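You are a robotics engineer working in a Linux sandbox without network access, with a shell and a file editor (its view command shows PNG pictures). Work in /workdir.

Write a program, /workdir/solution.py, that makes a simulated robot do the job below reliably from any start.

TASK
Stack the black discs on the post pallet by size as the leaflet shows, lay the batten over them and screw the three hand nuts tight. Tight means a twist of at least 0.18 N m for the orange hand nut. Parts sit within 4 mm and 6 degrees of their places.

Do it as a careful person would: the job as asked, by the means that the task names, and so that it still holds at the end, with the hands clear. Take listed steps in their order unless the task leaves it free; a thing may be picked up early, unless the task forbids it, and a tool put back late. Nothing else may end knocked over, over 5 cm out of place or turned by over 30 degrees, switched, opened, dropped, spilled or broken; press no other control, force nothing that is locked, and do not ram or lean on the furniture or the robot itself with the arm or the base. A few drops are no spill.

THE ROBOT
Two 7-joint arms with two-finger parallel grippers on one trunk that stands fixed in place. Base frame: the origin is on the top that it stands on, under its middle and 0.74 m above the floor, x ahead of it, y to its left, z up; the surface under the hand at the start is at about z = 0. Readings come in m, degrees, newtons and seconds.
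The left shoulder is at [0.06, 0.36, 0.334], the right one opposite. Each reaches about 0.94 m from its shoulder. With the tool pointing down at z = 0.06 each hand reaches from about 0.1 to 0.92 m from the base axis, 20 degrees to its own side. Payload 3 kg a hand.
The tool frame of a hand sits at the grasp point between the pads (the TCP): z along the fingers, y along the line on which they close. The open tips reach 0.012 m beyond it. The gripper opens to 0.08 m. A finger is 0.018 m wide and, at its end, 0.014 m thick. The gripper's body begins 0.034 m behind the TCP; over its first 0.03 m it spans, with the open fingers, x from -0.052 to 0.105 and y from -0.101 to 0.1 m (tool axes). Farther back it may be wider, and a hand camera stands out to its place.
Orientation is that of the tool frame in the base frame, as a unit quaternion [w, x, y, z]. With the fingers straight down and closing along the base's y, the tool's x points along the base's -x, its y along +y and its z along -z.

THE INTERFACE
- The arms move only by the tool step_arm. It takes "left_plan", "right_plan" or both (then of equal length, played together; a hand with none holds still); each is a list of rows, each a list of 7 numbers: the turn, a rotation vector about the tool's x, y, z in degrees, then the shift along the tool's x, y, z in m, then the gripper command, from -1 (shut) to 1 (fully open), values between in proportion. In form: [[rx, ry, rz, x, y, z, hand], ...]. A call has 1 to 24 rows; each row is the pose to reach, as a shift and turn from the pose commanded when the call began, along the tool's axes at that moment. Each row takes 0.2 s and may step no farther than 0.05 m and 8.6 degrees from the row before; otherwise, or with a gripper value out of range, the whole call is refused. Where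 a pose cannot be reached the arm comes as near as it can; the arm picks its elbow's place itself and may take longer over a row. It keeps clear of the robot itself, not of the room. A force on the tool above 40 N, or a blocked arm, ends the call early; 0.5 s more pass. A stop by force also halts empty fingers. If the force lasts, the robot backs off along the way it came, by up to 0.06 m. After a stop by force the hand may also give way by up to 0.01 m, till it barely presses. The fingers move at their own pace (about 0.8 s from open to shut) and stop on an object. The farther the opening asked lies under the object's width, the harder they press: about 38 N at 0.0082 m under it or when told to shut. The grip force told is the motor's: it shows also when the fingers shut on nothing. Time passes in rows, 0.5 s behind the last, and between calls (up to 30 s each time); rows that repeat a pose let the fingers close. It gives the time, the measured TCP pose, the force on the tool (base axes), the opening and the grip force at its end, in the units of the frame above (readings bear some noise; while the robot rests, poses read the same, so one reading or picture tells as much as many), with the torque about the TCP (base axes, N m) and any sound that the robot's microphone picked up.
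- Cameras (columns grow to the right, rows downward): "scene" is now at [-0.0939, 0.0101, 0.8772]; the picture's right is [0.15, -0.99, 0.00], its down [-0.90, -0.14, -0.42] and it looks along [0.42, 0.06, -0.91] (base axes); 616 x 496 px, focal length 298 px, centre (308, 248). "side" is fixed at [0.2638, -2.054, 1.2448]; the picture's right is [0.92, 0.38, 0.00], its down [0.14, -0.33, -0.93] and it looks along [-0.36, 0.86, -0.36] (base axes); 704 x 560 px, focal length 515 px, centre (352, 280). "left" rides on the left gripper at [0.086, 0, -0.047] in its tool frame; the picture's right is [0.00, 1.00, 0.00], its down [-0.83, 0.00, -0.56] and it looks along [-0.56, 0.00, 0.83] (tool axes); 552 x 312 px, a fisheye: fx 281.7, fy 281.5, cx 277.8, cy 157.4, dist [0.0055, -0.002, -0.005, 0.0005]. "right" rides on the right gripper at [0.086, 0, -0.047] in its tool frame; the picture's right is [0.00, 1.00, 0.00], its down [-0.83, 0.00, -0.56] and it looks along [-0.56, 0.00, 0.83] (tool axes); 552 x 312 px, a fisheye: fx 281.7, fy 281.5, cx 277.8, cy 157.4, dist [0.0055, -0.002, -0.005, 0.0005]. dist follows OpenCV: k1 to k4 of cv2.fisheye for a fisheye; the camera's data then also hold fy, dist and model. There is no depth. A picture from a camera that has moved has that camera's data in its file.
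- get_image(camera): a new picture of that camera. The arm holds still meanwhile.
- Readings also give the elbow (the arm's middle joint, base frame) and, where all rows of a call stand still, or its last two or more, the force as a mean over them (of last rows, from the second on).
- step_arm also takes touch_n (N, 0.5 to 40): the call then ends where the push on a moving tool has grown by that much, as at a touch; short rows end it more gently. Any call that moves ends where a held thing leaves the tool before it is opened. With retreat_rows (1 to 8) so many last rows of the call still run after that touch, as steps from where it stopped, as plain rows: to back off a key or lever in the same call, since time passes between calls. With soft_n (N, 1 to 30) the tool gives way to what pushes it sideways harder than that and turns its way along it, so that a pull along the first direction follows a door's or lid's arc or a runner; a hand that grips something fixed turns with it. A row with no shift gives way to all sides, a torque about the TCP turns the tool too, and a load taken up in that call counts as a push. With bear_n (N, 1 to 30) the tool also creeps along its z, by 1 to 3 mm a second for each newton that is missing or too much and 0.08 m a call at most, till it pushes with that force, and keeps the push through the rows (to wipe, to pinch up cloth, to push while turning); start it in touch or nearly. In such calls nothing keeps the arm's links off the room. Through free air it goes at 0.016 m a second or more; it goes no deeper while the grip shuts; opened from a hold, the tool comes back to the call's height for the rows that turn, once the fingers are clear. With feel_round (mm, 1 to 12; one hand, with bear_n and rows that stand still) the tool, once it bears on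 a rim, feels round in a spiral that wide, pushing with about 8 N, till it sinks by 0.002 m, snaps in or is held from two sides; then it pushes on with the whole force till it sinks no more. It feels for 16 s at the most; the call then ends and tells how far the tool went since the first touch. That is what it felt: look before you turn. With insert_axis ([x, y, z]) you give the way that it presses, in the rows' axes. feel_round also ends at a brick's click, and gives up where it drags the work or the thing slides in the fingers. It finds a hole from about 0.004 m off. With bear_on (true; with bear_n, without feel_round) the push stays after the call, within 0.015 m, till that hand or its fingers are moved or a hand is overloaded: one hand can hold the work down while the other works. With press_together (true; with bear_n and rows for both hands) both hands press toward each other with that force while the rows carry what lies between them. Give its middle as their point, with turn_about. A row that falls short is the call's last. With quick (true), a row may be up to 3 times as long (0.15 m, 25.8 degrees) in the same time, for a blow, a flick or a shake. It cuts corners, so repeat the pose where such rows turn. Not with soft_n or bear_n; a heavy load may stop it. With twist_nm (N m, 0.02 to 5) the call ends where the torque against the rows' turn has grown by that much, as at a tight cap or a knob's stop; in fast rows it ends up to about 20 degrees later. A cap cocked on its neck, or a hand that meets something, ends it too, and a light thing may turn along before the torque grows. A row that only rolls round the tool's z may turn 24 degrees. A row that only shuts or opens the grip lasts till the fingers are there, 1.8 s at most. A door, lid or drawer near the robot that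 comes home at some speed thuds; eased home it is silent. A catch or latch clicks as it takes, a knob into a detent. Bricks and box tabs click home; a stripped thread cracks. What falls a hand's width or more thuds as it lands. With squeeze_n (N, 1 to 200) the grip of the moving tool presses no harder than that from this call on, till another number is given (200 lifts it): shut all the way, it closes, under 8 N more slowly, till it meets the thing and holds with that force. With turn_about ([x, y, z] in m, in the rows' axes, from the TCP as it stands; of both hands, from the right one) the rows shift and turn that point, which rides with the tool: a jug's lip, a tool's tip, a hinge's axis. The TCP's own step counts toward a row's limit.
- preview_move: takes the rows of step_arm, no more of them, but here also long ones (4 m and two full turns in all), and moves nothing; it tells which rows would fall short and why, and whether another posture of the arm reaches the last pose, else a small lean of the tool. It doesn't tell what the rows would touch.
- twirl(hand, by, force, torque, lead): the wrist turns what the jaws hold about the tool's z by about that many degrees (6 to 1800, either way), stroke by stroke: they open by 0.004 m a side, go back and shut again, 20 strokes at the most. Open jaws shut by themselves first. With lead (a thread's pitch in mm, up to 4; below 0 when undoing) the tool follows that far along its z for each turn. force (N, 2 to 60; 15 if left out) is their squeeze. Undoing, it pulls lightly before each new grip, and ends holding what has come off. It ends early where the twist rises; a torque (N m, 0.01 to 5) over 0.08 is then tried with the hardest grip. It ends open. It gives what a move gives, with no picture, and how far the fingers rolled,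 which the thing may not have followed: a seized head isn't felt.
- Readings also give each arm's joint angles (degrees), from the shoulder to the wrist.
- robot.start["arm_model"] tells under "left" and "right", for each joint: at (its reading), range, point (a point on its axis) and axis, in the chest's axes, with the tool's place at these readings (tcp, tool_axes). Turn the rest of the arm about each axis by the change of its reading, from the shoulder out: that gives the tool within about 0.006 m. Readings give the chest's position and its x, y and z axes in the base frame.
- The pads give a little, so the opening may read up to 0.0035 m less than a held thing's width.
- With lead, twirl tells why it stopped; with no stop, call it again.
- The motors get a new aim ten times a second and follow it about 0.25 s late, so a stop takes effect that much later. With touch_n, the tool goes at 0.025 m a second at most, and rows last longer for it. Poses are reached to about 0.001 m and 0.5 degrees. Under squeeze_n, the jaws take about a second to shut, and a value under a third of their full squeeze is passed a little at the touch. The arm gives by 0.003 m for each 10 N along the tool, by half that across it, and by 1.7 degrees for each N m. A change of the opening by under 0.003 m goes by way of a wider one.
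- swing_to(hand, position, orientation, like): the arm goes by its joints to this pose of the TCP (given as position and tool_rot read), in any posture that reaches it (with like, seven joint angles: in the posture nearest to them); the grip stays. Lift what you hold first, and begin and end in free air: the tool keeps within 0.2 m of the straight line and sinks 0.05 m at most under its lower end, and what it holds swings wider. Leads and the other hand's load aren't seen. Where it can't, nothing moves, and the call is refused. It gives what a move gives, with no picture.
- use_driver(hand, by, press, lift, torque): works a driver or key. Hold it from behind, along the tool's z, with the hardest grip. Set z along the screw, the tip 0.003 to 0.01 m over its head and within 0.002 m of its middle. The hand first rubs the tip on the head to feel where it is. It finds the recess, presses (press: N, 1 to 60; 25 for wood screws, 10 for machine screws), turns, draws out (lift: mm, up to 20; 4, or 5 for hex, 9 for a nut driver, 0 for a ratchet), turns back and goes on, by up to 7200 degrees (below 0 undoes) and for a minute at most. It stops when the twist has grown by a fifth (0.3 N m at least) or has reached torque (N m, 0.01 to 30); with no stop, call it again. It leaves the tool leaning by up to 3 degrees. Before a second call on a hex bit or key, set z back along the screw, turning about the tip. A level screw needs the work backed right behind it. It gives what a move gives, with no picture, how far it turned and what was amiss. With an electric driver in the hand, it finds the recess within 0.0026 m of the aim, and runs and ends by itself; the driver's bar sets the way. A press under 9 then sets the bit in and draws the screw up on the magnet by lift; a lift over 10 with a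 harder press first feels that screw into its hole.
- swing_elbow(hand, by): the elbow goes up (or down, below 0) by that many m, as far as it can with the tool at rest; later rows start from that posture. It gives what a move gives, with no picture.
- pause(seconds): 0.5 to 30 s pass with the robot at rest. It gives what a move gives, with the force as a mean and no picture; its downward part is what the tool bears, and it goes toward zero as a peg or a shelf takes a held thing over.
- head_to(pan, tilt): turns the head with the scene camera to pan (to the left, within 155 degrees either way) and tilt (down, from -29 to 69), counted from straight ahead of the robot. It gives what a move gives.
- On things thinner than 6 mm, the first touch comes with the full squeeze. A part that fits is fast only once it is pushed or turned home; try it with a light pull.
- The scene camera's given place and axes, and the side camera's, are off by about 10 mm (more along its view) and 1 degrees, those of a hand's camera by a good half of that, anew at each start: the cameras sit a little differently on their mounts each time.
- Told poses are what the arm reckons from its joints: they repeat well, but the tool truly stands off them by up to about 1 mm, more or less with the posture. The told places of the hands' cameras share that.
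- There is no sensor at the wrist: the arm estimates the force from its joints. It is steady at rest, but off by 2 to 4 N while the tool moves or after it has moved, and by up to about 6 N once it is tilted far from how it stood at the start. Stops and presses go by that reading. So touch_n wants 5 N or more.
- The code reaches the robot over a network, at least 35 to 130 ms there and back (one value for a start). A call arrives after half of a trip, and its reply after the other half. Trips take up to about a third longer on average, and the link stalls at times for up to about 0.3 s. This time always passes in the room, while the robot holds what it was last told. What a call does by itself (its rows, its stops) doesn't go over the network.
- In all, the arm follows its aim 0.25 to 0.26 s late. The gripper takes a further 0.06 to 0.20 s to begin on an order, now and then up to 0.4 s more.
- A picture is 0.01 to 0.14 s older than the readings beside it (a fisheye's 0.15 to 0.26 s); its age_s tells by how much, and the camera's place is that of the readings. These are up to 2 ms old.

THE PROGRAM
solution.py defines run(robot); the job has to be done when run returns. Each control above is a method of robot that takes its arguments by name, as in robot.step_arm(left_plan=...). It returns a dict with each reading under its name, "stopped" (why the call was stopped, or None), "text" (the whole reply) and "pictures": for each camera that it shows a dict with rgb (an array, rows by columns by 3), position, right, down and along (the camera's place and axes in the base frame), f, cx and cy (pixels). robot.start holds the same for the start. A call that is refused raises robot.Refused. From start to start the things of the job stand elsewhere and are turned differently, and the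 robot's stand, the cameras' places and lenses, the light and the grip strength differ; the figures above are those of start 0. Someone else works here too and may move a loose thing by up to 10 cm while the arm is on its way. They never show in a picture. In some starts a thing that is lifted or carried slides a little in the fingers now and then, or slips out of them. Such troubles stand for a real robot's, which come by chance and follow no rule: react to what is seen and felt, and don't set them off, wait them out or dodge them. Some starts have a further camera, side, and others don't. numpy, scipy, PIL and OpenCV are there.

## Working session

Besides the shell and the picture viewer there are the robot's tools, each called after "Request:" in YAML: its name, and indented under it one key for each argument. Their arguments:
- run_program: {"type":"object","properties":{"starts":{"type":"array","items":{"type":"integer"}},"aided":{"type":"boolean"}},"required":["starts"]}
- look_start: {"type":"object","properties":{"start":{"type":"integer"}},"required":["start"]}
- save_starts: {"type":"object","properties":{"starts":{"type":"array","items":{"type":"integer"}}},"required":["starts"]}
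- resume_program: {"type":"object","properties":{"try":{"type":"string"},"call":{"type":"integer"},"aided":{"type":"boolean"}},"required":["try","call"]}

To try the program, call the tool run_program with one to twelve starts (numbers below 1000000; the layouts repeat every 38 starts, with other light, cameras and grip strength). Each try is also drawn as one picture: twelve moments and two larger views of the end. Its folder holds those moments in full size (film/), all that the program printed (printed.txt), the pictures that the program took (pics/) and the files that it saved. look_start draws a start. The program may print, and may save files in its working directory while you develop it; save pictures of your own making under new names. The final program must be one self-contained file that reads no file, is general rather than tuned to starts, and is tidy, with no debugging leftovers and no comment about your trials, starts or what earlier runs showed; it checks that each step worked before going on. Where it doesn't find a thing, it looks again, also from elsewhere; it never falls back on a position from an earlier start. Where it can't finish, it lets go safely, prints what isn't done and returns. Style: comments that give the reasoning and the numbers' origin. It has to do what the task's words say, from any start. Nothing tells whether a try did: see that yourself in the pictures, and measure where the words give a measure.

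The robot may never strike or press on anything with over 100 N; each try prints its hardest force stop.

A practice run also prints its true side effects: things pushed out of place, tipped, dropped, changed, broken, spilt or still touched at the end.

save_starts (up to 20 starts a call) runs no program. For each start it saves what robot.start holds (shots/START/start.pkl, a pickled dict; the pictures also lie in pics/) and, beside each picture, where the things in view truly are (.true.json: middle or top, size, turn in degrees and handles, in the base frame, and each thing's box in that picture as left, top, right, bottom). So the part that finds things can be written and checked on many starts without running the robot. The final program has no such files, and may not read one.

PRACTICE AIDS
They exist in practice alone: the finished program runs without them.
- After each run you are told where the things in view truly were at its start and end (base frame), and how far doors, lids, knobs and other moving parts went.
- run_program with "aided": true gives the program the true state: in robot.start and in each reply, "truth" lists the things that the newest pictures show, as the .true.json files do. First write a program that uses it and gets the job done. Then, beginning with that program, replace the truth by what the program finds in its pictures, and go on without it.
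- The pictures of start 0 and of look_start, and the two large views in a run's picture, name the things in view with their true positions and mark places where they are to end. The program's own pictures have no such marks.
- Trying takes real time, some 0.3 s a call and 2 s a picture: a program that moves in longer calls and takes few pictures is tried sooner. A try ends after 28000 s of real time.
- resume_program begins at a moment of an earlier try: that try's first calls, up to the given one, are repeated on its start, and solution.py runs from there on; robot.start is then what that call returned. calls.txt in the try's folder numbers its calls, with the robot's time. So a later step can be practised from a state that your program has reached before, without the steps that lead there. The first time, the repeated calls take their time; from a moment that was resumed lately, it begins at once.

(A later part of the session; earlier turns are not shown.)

```bash
cd /workdir && wc -l src/*.py && cat build.sh last.sh
```

```text
   97 src/a_head.py
  189 src/b_arm.py
  317 src/c_motion.py
   91 src/d_shot.py
  141 src/e_pallet.py
  213 src/f_parts.py
  164 src/g_table.py
  419 src/h_job.py
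   15 src/i_run.py
 1646 total
#!/bin/bash
# usage: build.sh [extra dev file ...]
cd /workdir; cat src/[a-z]_*.py > main.py; cat main.py "$@" > solution.py; python3 -m pyflakes main.py 2>/dev/null; python3 -c "import ast;ast.parse(open('solution.py').read())"
#!/bin/bash
ls -d /workdir/runs/* | tail -1
```

```bash
cd /workdir && cat src/a_head.py src/b_arm.py src/c_motion.py
```

```text
"""Load the post pallet: 3 large, 4 medium and 5 small discs, the batten, three hand nuts.

Everything is found with the two hand cameras, whose mounts are first calibrated on the pallet.
Lengths are in metres and in the base frame; angles are in degrees unless a comment says otherwise.
"""
from dataclasses import dataclass, replace

import cv2
import numpy as np
from numpy.linalg import norm
from scipy.optimize import least_squares
from scipy.spatial.transform import Rotation

HANDS = ('left', 'right')
SIDE = {'left': 1, 'right': -1}
OTHER = {'left': 'right', 'right': 'left'}
UP = np.array([0.0, 0.0, 1.0])

# The parts as they measure: (diameter or width, height), and how many of each the leaflet asks for.
SIZE = {'large': (0.060, 0.020), 'medium': (0.050, 0.015), 'small': (0.040, 0.012),
        'nut': (0.031, 0.016), 'batten': (0.036, 0.012)}
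COUNT = {'large': 3, 'medium': 4, 'small': 5, 'batten': 1, 'nut': 3}
DISCS = ('large', 'medium', 'small')        # the leaflet's order, which is also that of the posts
BATTEN_LENGTH = 0.250

# The pallet, in its own frame: x runs from the post for large discs to that for small ones.
DECK_SIZE = (0.300, 0.140)
DECK_Z = 0.034
POST_X = (-0.095, 0.0, 0.095)
POST_RADIUS = 0.004
POST_TOP = 0.124
STACK_TOP = 0.094                           # every full stack is 0.060 high

# The leaflet is a folded card that stands like a tent: length, depth at the foot, height.
LEAFLET_SIZE = (0.420, 0.193, 0.265)
WALL_X = 0.78                               # the wall behind the table is never nearer than this


def rot(axis, angle):
    """Rotation matrices about a coordinate axis; the angle (radians) may be an array."""
    angle = np.asarray(angle, float)
    R = np.zeros(angle.shape + (3, 3))
    i, j = (axis + 1) % 3, (axis + 2) % 3
    R[..., axis, axis] = 1
    R[..., i, i] = R[..., j, j] = np.cos(angle)
    R[..., j, i] = np.sin(angle)
    R[..., i, j] = -np.sin(angle)
    return R


def turn(yaw):
    return rot(2, np.radians(yaw))


def down(yaw, tilt=0.0):
    """Tool pointing down. At yaw 0 its camera is on the robot's side; tilt leans the fingers toward
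    the camera's side, so that the camera looks more steeply down."""
    return turn(yaw) @ np.diag([-1.0, 1.0, -1.0]) @ rot(1, np.radians(tilt))


def yaw_of(R):
    return np.degrees(np.arctan2(-R[0, 1], R[1, 1]))


def wrap(angle, period=360.0):
    return (angle + period / 2) % period - period / 2


def at(xy, z):
    return np.array([xy[0], xy[1], z], float)


@dataclass(eq=False)
class Thing:
    """Something that stands level: its kind, its middle, the direction of its length, its underside's height."""
    kind: str
    xy: np.ndarray
    yaw: float = 0.0
    z: float = 0.0

    def to_base(self, points):
        return np.asarray(points, float) @ turn(self.yaw).T + at(self.xy, self.z)

    def to_own(self, points):
        return (np.asarray(points, float) - at(self.xy, self.z)) @ turn(self.yaw)

    def carrying(self, thing):
        """A thing that is given in this one's frame, in the base frame."""
        x, y, z = self.to_base(at(thing.xy, thing.z))
        return Thing(thing.kind, np.array([x, y]), thing.yaw + self.yaw, z)

    def seeing(self, thing):
        """A thing that is given in the base frame, in this one's frame."""
        x, y, z = self.to_own(at(thing.xy, thing.z))
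        return Thing(thing.kind, np.array([x, y]), thing.yaw - self.yaw, z)


# ---------------------------------------------------------------------------------------------
# The arms' geometry, to choose postures and to keep off the room (the robot does not see to that)
# ---------------------------------------------------------------------------------------------

# From robot.start["arm_model"]: with all joints at zero, the joints turn about z, y, z, y, z, y, z.
JOINT_RANGE = np.radians([[-164, 164], [-99, 99], [-164, 164], [6, 174], [-164, 164], [-33, 179],
                          [-209, 119]])
UPPER_ARM = np.array([0.0825, 0.0, 0.316])          # shoulder to elbow
FOREARM = np.array([-0.0825, 0.0, 0.384])           # elbow to wrist
WRIST_TO_TCP = np.array([-0.088, 0.0, 0.207])


def shoulder(hand):
    return np.array([0.06, 0.36 * SIDE[hand], 0.334])


def joint_signs(hand):
    """The readings of the two arms are mirror images of each other."""
    return np.array([-SIDE[hand], 1] * 3 + [-SIDE[hand]])


def link_frames(hand, q):
    """Origin and axes of the seven links for joint angles q (radians, one posture a row)."""
    angles = np.asarray(q) * joint_signs(hand)
    axes, R = [], np.eye(3)
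    for i in range(7):
        R = R @ rot(1 if i % 2 else 2, angles[..., i])
        axes.append(R)
    start = shoulder(hand) + np.zeros(angles.shape[:-1] + (3,))
    elbow = start + axes[2] @ UPPER_ARM
    wrist = elbow + axes[3] @ FOREARM
    tcp = wrist + axes[5] @ WRIST_TO_TCP
    return list(zip([start, start, start, elbow, wrist, wrist, tcp], axes))


def wrist_places(hand, P, R, step):
    """For a tool pose and the last joint's angle in steps: that angle, the axes of the link before it,
    the way from the shoulder to the wrist, and the elbow's bend that spans it."""
    a7 = np.radians(np.arange(-205, 116, step)) * joint_signs(hand)[6]
    R6 = R @ rot(2, -a7)
    reach = P - R6 @ WRIST_TO_TCP - shoulder(hand)
    upper, fore = norm(UPPER_ARM), norm(FOREARM)
    cosine = ((reach ** 2).sum(1) - upper ** 2 - fore ** 2) / (2 * upper * fore)
    a4 = np.arccos(cosine.clip(-1, 1)) + np.arctan2(UPPER_ARM[0], UPPER_ARM[2]) - np.arctan2(FOREARM[0], FOREARM[2])
    return [values[abs(cosine) < 1] for values in (a7, R6, reach, a4)]


def play_of(q):
    """How far (radians) postures stay from the nearest joint stop."""
    return np.minimum(q - JOINT_RANGE[:, 0], JOINT_RANGE[:, 1] - q).min(-1)


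def as_readings(hand, angles):
    """Those of these postures that lie within the joints' ranges, signed as the robot reads them."""
    q = angles * joint_signs(hand)
    q[:, :6] = wrap(q[:, :6], 2 * np.pi)
    return q[play_of(q) > 0]


def postures(hand, P, R, step=2.0):
    """All joint angles (radians) that put the tool at a pose."""
    a7, R6, reach, a4 = wrist_places(hand, P, R, step)
    in4 = rot(1, -a4) @ UPPER_ARM + FOREARM
    in6 = np.einsum('nji,nj->ni', R6, reach)
    sine = -in6[:, 1] / in4[:, 0]
    roll, found = np.arcsin(sine.clip(-1, 1)), []
    for a5 in (roll, np.pi - roll):
        a6 = np.arctan2(in4[:, 0] * np.cos(a5), in4[:, 2]) - np.arctan2(in6[:, 0], in6[:, 2])
        R3 = R6 @ rot(1, -a6) @ rot(2, -a5) @ rot(1, -a4)
        for s in (1, -1):
            found.append(np.stack([np.arctan2(s * R3[:, 1, 2], s * R3[:, 0, 2]), s * np.arccos(R3[:, 2, 2].clip(-1, 1)),
                                   np.arctan2(s * R3[:, 2, 1], -s * R3[:, 2, 0]), a4, a5, a6, a7], 1)[abs(sine) < 1])
    return as_readings(hand, np.concatenate(found))


def plain_posture(hand, P, R):
    """The posture with the elbow straight up and the forearm hardly rolled, or None."""
    a7, R6, reach, a4 = wrist_places(hand, P, R, 1.0)
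    in2 = UPPER_ARM + rot(1, a4) @ FOREARM
    a1 = np.arctan2(reach[:, 1], reach[:, 0])
    a2 = np.arctan2(norm(reach[:, :2], axis=1), reach[:, 2]) - np.arctan2(in2[:, 0], in2[:, 2])
    # The two joints that remain must make up this turn, which they can only where its entry [2, 1] is nil.
    rest = rot(1, -a2 - a4) @ rot(2, -a1) @ R6
    a5, a6 = np.arctan2(-rest[:, 0, 1], rest[:, 1, 1]), np.arctan2(-rest[:, 2, 0], rest[:, 2, 2])
    miss = abs(rest[:, 2, 1]) + (abs(a5) > 1.0)
    q = as_readings(hand, np.stack([a1, a2, 0 * a1, a4, a5, a6, a7], 1)[miss.argsort()[:(miss < 0.012).sum()]])
    return q[0] if len(q) else None


def beads(*rods):
    """Rows of (x, y, z, radius): balls strung along rods, each given as (from, to, radius)."""
    rows = []
    for a, b, radius in rods:
        count = int(np.ceil(norm(np.subtract(b, a)) / (0.8 * radius))) + 1
        rows += [(*centre, radius) for centre in np.linspace(a, b, count)]
    return np.array(rows)


# The outlines of the links, each in its own frame, as the cameras show them.
ARM_FOOT = beads(((0, 0, -0.32), (0, 0, -0.29), 0.071), ((0, 0, -0.26), (0, 0, -0.19), 0.062),
                 ((-0.09, -0.04, -0.30), (-0.09, 0.04, -0.30), 0.065))
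LINKS = [beads(((0, 0, -0.17), (0, -0.03, -0.10), 0.058), ((0, -0.03, -0.10), (0, -0.07, 0), 0.058)),
         beads(((0, 0, 0), (0, 0.07, 0), 0.058), ((0, 0.07, 0), (0, 0, 0.19), 0.058)),
         beads(((0, 0, 0.21), (0.0825, 0.055, 0.316), 0.058)),
         beads(((0, 0, 0), (0, -0.055, 0), 0.058), ((0, -0.055, 0), (-0.0825, 0, 0.12), 0.058)),
         beads(((0, 0, -0.24), (0, 0.01, -0.19), 0.057), ((0, 0.06, -0.16), (0, 0.085, -0.04), 0.036),
               ((0, 0.04, 0), (0, 0.08, 0), 0.05)),
         beads(((0, 0, 0), (-0.088, 0, -0.03), 0.052), ((-0.088, 0, 0.02), (-0.088, 0, 0.07), 0.047))]
HAND_BODY = beads(((0, -0.08, -0.055), (0, 0.08, -0.055), 0.023), ((0, -0.08, -0.085), (0, 0.08, -0.085), 0.025),
                  ((0.087, 0, -0.057), (0.087, 0, -0.057), 0.02), ((0.04, 0, -0.075), (0.065, 0, -0.065), 0.012),
                  ((-0.037, 0, -0.052), (-0.037, 0, -0.068), 0.018), ((0.05, 0.05, -0.13), (0.05, 0.05, -0.13), 0.028))
TRUNK = beads(((0, 0, 0.005), (0, 0, 0.035), 0.052), ((0, 0, 0.12), (-0.1, 0, 0.85), 0.022),     # foot and pole
              *[((-0.08, y, 0.09), (0.055, y, 0.09), 0.017) for y in (-0.012, 0.012)])             # their bracket


def fingers(opening):
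    """Balls for the two fingers; these are 0.018 wide, 0.014 thick at the end and thicker behind."""
    return np.array([(x, side * (opening / 2 + y), z, radius) for side in (1, -1) for x, y, z, radius in
                     ((-0.004, 0.007, 0.005, 0.007), (0.004, 0.007, 0.005, 0.007), (0, 0.013, -0.02, 0.014))])


def placed(balls, origin, axes):
    """Balls given in a frame (or in an array of frames), in the base frame."""
    centres = np.asarray(origin)[..., None, :] + balls[:, :3] @ np.swapaxes(axes, -1, -2)
    return np.concatenate([centres, np.broadcast_to(balls[:, 3:], centres.shape[:-1] + (1,))], -1)


def part_balls(part, P=np.zeros(3), R=np.eye(3)):
    """Balls that fill a part, in the base frame or in that of a tool at P, R."""
    width, height = SIZE[part.kind]
    if part.kind == 'batten':
        end = BATTEN_LENGTH / 2 - 0.005
        balls = beads(*[((-end, y, height / 2), (end, y, height / 2), 0.008) for y in (-0.011, 0.011)])
    else:
        balls = np.array([(*turn(angle)[:2, 0] * (width - height) / 2, height / 2, height / 2) for angle in range(0, 360, 30)])
    return np.column_stack([(part.to_base(balls[:, :3]) - P) @ R, balls[:, 3]])


def gap(a, b):
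    """The least distance between two sets of balls."""
    apart = norm(a[..., :, None, :3] - b[..., None, :, :3], axis=-1)
    return (apart - a[..., :, None, 3] - b[..., None, :, 3]).min((-1, -2))


def arm_balls(hand, q):
    return [placed(balls, *frame) for balls, frame in zip(LINKS + [HAND_BODY], link_frames(hand, q))]


def robot_gap(hand, q, other_q):
    """How far an arm in the postures q stays from its own column, the trunk and the other arm."""
    links = arm_balls(hand, q)
    outer = np.concatenate(links[4:], -2)
    other = OTHER[hand]
    fixed = np.concatenate([TRUNK, placed(ARM_FOOT, shoulder(other), np.eye(3))] + arm_balls(other, other_q))
    return np.min([gap(outer, placed(ARM_FOOT, shoulder(hand), np.eye(3))),
                   gap(outer, np.concatenate(links[:2], -2)),
                   gap(np.concatenate(links[2:], -2), fixed)], 0)


def slab_distance(sideways, above):
    """Distance from an upright body, given how far a point lies beside it and above it."""
    return np.hypot(sideways.clip(0), above.clip(0)) + np.maximum(sideways, above).clip(None, 0)


def distance_from(thing, points):
    """How far points are from a thing on the table; below zero inside it."""
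    x, y, z = np.moveaxis(thing.to_own(points), -1, 0)
    if thing.kind == 'leaflet':
        length, depth, height = LEAFLET_SIZE
        off_face = (abs(y) * height + (z - height) * depth / 2) / np.hypot(height, depth / 2)
        return slab_distance(abs(x) - length / 2, np.maximum(off_face, z - height))
    if thing.kind == 'pallet':
        deck = slab_distance(slab_distance(abs(x) - DECK_SIZE[0] / 2, abs(y) - DECK_SIZE[1] / 2), z - DECK_Z)
        from_post = np.hypot(np.minimum(abs(x), abs(abs(x) - POST_X[2])), y)
        return np.minimum(deck, slab_distance(from_post - POST_RADIUS, z - POST_TOP))
    width, height = SIZE[thing.kind]
    if thing.kind == 'batten':
        return slab_distance(slab_distance(abs(x) - BATTEN_LENGTH / 2, abs(y) - width / 2), z - height)
    return slab_distance(np.hypot(x, y) - width / 2, z - height)


def room_gap(balls, things):
    """How far a set of balls stays from the wall and from the things."""
    distance = WALL_X - balls[..., 0]
    for thing in things:
        distance = np.minimum(distance, distance_from(thing, balls[..., :3]))
    return (distance - balls[..., 3]).min(-1)


# ---------------------------------------------------------------------------------------------
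# Moving the arms
# ---------------------------------------------------------------------------------------------

# With the tool down and the elbow up, the elbow's stop keeps the TCP 0.30 from the shoulder's
# axis, and the arm is straight at 0.79.
PLAIN_REACH = (0.315, 0.765)
TWIST_RANGE = (-195, 105)                   # the last joint's range, less a margin
CARRY_Z = 0.16                              # fingers and load clear the posts from here up
SAFE_Z = 0.34                               # fingers and load clear the leaflet from here up
# Parked outward and back, an arm turns the narrow side of its shoulder to the other one.
PARK = {hand: (np.array([-0.34, 0.76 * SIDE[hand], 0.42]), down(135 * SIDE[hand])) for hand in HANDS}
PARKED = {hand: plain_posture(hand, *PARK[hand]) for hand in HANDS}
TOUCH_N = 7                                 # the force reading is off by up to 4 N while moving
GENTLY = 0.002                              # a row's length: 0.01 a second
NO_LOAD = np.zeros((0, 4))
FEET = np.concatenate([TRUNK] + [placed(ARM_FOOT, shoulder(hand), np.eye(3)) for hand in HANDS])


class Setback(Exception):
    """A step did not work out; it may be worth another try."""


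def reach_of(hand, xy):
    """Distance and bearing of a place from the shoulder's axis."""
    x, y = (np.asarray(xy)[..., :2] - shoulder(hand)[:2]).T
    return np.hypot(x, y), np.degrees(np.arctan2(y, x))


def out_of_reach(hand, xy, margin=0.0):
    """How far a place lies outside the ring that the hand reaches in the plain posture."""
    reach = reach_of(hand, xy)[0]
    return np.maximum(PLAIN_REACH[0] + margin - reach, reach - PLAIN_REACH[1] + margin).clip(0)


def twist_of(hand, xy, yaw):
    """The last joint's angle in the plain posture."""
    return wrap(SIDE[hand] * (yaw - reach_of(hand, xy)[1]) + 45) - 45


def can_twist(hand, xy, yaw):
    return TWIST_RANGE[0] < twist_of(hand, xy, yaw) < TWIST_RANGE[1]


def to_polar(hand, P, R):
    """A pose as (reach, bearing, z, twist, tilt): straight lines in these go round the arm's own
    column and never turn the last joint past its stops."""
    tilt = np.degrees(np.arctan2(R[2, 0], -R[2, 2]))
    return np.array([*reach_of(hand, P), P[2], twist_of(hand, P, yaw_of(R)), tilt])


def from_polar(hand, polar):
    reach, bearing, z, twist, tilt = polar
    return at(shoulder(hand) + reach * turn(bearing)[:, 0], z), down(bearing + SIDE[hand] * twist, tilt)


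def angle_between(A, B):
    return np.degrees(Rotation.from_matrix(A.T @ B).magnitude())


def way_in(hand, P, R):
    """Poses that a hand passes as it comes down to one near the table."""
    reach, bearing, z, twist, tilt = to_polar(hand, P, R)
    return [from_polar(hand, (np.clip(reach, *PLAIN_REACH), bearing, z + more, twist, tilt)) for more in (0, 0.035, 0.07, 0.10)]


def polar_line(hand, a, b, stride):
    """Poses from a to b, one for each row, starting and ending at half speed."""
    sweep = np.radians(abs(b[1] - a[1])) * max(a[0], b[0])
    length = norm([sweep, b[0] - a[0], b[2] - a[2]])
    angle = abs(b[1] - a[1] + SIDE[hand] * (b[3] - a[3])) + abs(b[4] - a[4])
    count = int(np.ceil(max(length / stride, angle / 8.0) - 0.02))
    shares = (np.arange(count) + 0.5) / max(count, 1)
    return [from_polar(hand, a + (b - a) * share) for share in (*shares, 1.0)] if count else []


def first_roomy(options, room_of, ample=0.02, least=0.007):
    """The first option with ample room, else the roomiest if that will do, else None."""
    best = None
    for option in options:
        room = room_of(option)
        if room >= ample:
            return option
        if room >= least:
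            best, least = option, room
    return best


class Arms:
    """Moves the hands to poses in the base frame, round the things that it is told of."""

    def __init__(self, robot):
        self.robot = robot
        self.reading = robot.start
        self.aim = {hand: self.pose(hand) for hand in HANDS}       # rows count from this pose
        self.jaws = {hand: 0.08 for hand in HANDS}                 # the opening asked for
        self.load = {hand: NO_LOAD for hand in HANDS}              # balls in the tool's frame

    def pose(self, hand):
        w, x, y, z = self.reading[hand + '_tool_rot']
        return np.array(self.reading[hand + '_position']), Rotation.from_quat([x, y, z, w]).as_matrix()

    def joints(self, hand):
        return np.radians(self.reading[hand + '_joint angles'])

    def opening(self, hand):
        return self.reading[hand + '_opening']

    def is_plain(self, hand):
        """Whether the arm is so near the plain posture that rows take it where that one would go."""
        plain = plain_posture(hand, *self.pose(hand))
        return plain is not None and abs(plain - self.joints(hand)).max() < 0.9

    def torque(self, hand):
        """The torque about the upright that the tool meets."""
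        return self.reading[hand + '_wrist_torque'][2]

    def note(self, hand, reading, aim=None):
        """Keeps a reply. Returns whether the hand got to its aim; if not, it goes on from where it is."""
        def within(length, angle):
            P, R = self.pose(hand)
            return aim is not None and not reading['stopped'] and norm(P - aim[0]) < length and angle_between(R, aim[1]) < angle

        self.reading = reading
        if aim is not None and not reading['stopped'] and not within(0.0025, 1.5):
            self.reading = self.robot.pause(seconds=0.5)            # after fast rows the arm lags
        self.aim[hand] = aim if within(0.0025, 1.5) else self.pose(hand)
        return within(0.004, 2)

    def follow(self, hand, poses, **options):
        """Plays poses as rows. Twenty rows of 8 degrees keep a call under half a turn."""
        for first in range(0, len(poses), 20):
            P0, R0 = self.aim[hand]
            rows = [[*Rotation.from_matrix(R0.T @ R).as_rotvec(degrees=True), *(R0.T @ (P - P0)),
                     self.jaws[hand] / 0.04 - 1] for P, R in poses[first:first + 20]]
            reading = self.robot.step_arm(**{hand + '_plan': np.array(rows).tolist()}, **options)
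            if not self.note(hand, reading, poses[first + len(rows) - 1]):
                return False
        return True

    def straight(self, hand, P, R=None, stride=0.03, **options):
        P0, R0 = self.aim[hand]
        R = R0 if R is None else R
        count = max(1, int(np.ceil(max(norm(P - P0) / stride, angle_between(R0, R) / 8.0))))
        swing = Rotation.from_matrix(R0.T @ R).as_rotvec()
        return self.follow(hand, [(P0 + (P - P0) * share, R0 @ Rotation.from_rotvec(swing * share).as_matrix())
                                  for share in np.arange(1, count + 1) / count], **options)

    def rise(self, hand, z):
        P = self.aim[hand][0]
        return P[2] >= z or self.straight(hand, at(P, z))

    def lower(self, hand, z, stride=0.004):
        """Straight down to a height, feeling for a touch. Returns whether the way was free.

        The stride sets the speed; where a touch is likely, GENTLY keeps its jolt near 20 N."""
        return self.straight(hand, at(self.aim[hand][0], z), stride=stride, touch_n=TOUCH_N)

    def settle(self, hand, xy):
        """Takes out a sideways miss. The joints stick, so it is no use going for less than 0.0006."""
        for _ in range(3):
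            miss = at(xy - self.pose(hand)[0][:2], 0)
            if norm(miss) > 0.0006:
                self.straight(hand, self.aim[hand][0] + miss)

    def roll(self, hand, by, step, opening, sink=0.0, **options):
        """Sets the jaws, then turns the tool about its own z and sinks along it. Returns the angle turned."""
        P, R = self.aim[hand]
        count = int(np.ceil(abs(by) / step))
        shares = np.arange(0 if opening != self.jaws[hand] else 1, count + 1) / count
        self.jaws[hand] = opening
        rows = [[0.0, 0.0, by * share, 0.0, 0.0, sink * share, opening / 0.04 - 1] for share in shares]
        reading = self.robot.step_arm(**{hand + '_plan': np.array(rows).tolist()}, **options)
        self.note(hand, reading, (P + sink * R[:, 2], R @ turn(by)))
        return by + wrap(yaw_of(R) - yaw_of(self.pose(hand)[1]) - by)

    def grip(self, hand, opening, **options):
        self.jaws[hand] = float(np.clip(opening, 0, 0.08))
        self.follow(hand, [self.aim[hand]], **options)

    def swing(self, hand, P, R, q):
        """Goes by the joints to a pose, in the posture q. Returns whether it got there; None if the robot will not."""
        x, y, z, w = Rotation.from_matrix(R).as_quat().tolist()
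        try:
            reading = self.robot.swing_to(hand=hand, position=P.tolist(), orientation=[w, x, y, z],
                                          like=np.degrees(q).tolist())
        except self.robot.Refused:
            return None
        return self.note(hand, reading, (P, R))

    def clearance(self, hand, q, things, opening=None):
        """How far the arm in the postures q, with its load, stays from the robot and from the things."""
        tool = link_frames(hand, q)[-1]
        tips = placed(np.concatenate([fingers(opening or self.jaws[hand] or self.opening(hand)), self.load[hand]]), *tool)
        links = np.concatenate(arm_balls(hand, q)[2:], -2)
        # The fingers go where they are sent to within 0.002; the rest gets 0.005 more room.
        # The other arm is parked whenever this one works.
        return np.min([robot_gap(hand, q, PARKED[OTHER[hand]]), room_gap(links, things),
                       (links[..., 2] - links[..., 3]).min(-1) - SIZE['batten'][1],
                       room_gap(tips, things) + 0.005, gap(tips, FEET) + 0.005], 0)

    def path_clearance(self, hand, poses, things, opening=None):
        q = [plain_posture(hand, P, R) for P, R in poses]
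        if any(posture is None for posture in q):
            return -1.0
        return self.clearance(hand, np.array(q), things, opening).min()

    def way_to(self, hand, P, R, things):
        """Three runs of poses that lead up, across and down to a pose in the plain posture, or None.

        The first choice is just over the posts, in case someone has shifted the pallet."""
        start, goal = to_polar(hand, *self.aim[hand]), to_polar(hand, P, R)
        stride = 0.03 if len(self.load[hand]) else 0.045

        def way_at(height, nearest, farthest):
            corners = np.array([start] * 4 + [goal] * 4)
            corners[1:7, 0] = corners[1:7, 0].clip(nearest)             # near its column an arm has little room to rise
            corners[2:6, 2] = corners[2:6, 2].clip(height)
            corners[3:5, 0] = corners[3:5, 0].clip(None, farthest)      # drawn in, it passes in front of the leaflet
            legs = [polar_line(hand, a, b, stride) for a, b in zip(corners, corners[1:])]
            return sum(legs[:3], []), legs[3], sum(legs[4:], [])

        ways = (way_at(height, nearest, farthest) for nearest in (PLAIN_REACH[0], 0)
                for height in (CARRY_Z, 0.24, SAFE_Z, 0.10, 0.06) for farthest in (1, 0.42))
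        ends = self.path_clearance(hand, [self.aim[hand], (P, R)], things)
        return first_roomy(ways, lambda way: self.path_clearance(hand, sum(way, [(P, R)]), things),
                           np.clip(ends - 0.002, 0.006, 0.03), 0.006)

    def cross(self, hand, poses):
        """Goes along a line in polar terms. Over rows the robot would let the elbow drift, so the arm swings:
        in pieces that are so short that it keeps within 0.01 of the line."""
        (near, first), (far, last) = reach_of(hand, self.aim[hand][0]), reach_of(hand, poses[-1][0])
        for piece in np.array_split(np.arange(len(poses)), 1 + int(max(abs(last - first) / 80, abs(far - near) / 0.2))):
            P, R = poses[piece[-1]]
            there = self.swing(hand, P, R, plain_posture(hand, P, R))
            if there is None:                # rows are let nearer to the robot itself than swings
                there = self.follow(hand, [poses[i] for i in piece])
            if not there:
                return False
        return True

    def go(self, hand, way):
        if way is None:
            raise Setback('no free way for the %s hand' % hand)
        up, across, onto = way
        if not (self.follow(hand, up + across + onto) if len(across) < 4 else
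                self.follow(hand, up) and self.cross(hand, across) and self.follow(hand, onto)):
            raise Setback('the %s hand did not get through (%s)' % (hand, self.reading['stopped']))

    def travel(self, hand, P, R, things):
        way = self.way_to(hand, P, R, things)
        if way is None and not len(self.load[hand]):        # it may take one height to get out and another to get in
            self.go(hand, self.way_to(hand, *self.stage(hand), things))
            way = self.way_to(hand, P, R, things)
        self.go(hand, way)

    def best_posture(self, hand, P, R, hover_z, things, opening):
        """The best posture of any kind for going down to a pose: (merit, clearance, posture above it)."""
        def rated(z):
            q = postures(hand, at(P, z), R, 3.0)
            q = q[(play_of(q) > 0.05) & (abs(q[:, 2]) < 1.6)]
            room = self.clearance(hand, q, things, opening) if len(q) else np.zeros(0)
            return q, room, np.minimum(room, 0.025) + 0.1 * play_of(q).clip(0, 0.2) - 0.002 * abs(q[:, [2, 4]]).sum(1)

        (low, low_room, low_merit), (high, high_room, high_merit) = rated(P[2]), rated(hover_z)
        if not (len(low) and len(high)):
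            return -1.0, -1.0, None
        # The rows go from the one posture to the other only if these are much alike.
        merit = np.minimum(low_merit[:, None], high_merit) - 0.03 * norm(low[:, None] - high, axis=2)
        i, j = np.unravel_index(merit.argmax(), merit.shape)
        return merit[i, j], min(low_room[i], high_room[j]), high[j]

    def kept_posture_clearance(self, hand, poses, things):
        """The clearance along poses for an arm that keeps to the like of its present posture."""
        chain = [self.joints(hand)]
        for P, R in poses:
            options = postures(hand, P, R)
            options = options[play_of(options) > 0.06]
            jump = norm(options - chain[-1], axis=1)
            if not len(options) or jump.min() > 0.3:
                return -1.0
            chain.append(options[jump.argmin()])
        return self.clearance(hand, np.array(chain[1:]), things).min()

    def joint_way(self, hand, free, cramped, things):
        """Postures from a free one to a cramped one, by the roomiest of many detours near the latter."""
        detours = cramped + np.random.default_rng(0).normal(0, 0.25, (150, 7))
        detours = detours.clip(JOINT_RANGE[:, 0] + 0.1, JOINT_RANGE[:, 1] - 0.1)
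        ways = np.concatenate([np.linspace(free, detours, 13, axis=1)[:, 1:],
                               np.linspace(detours, cramped, 7, axis=1)[:, 1:]], 1)
        room = np.array([self.clearance(hand, way, things) for way in ways])
        room = np.minimum(room, link_frames(hand, ways)[-1][0][..., 2] - 0.03)
        best = (((0.06 - room).clip(0) ** 3).sum(1) + 1e-5 * norm(detours - cramped, axis=1)).argmin()
        if room[best].min() < 0.002:
            raise Setback('no free way to or from a cramped place')
        return [free, *ways[best, 3:12:4], cramped]

    def swing_through(self, hand, way):
        """Swings from posture to posture; short swings keep to the line that was checked."""
        if not all(self.swing(hand, *link_frames(hand, q)[-1], q) for q in way):
            raise Setback('the %s arm could not change its posture' % hand)

    def stage(self, hand):
        """A free pose ahead of the arm's column, high enough for changes of posture."""
        bearing = np.clip(SIDE[hand] * reach_of(hand, self.aim[hand][0])[1], -30, 60) * SIDE[hand]
        return from_polar(hand, (0.40, bearing, 0.30, -90, 0))

    def straighten(self, hand, things):
        """Brings an empty hand's arm back into the plain posture; over many rows its elbow drifts."""
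        if not self.is_plain(hand):
            way = self.joint_way(hand, plain_posture(hand, *self.stage(hand)), self.joints(hand), things)
            self.swing_through(hand, way[-2::-1])
        plain = plain_posture(hand, *self.aim[hand])
        if plain is not None and self.aim[hand][0][2] > 0.15 and abs(plain - self.joints(hand)).max() > 0.3:
            self.swing(hand, *self.aim[hand], plain)
```

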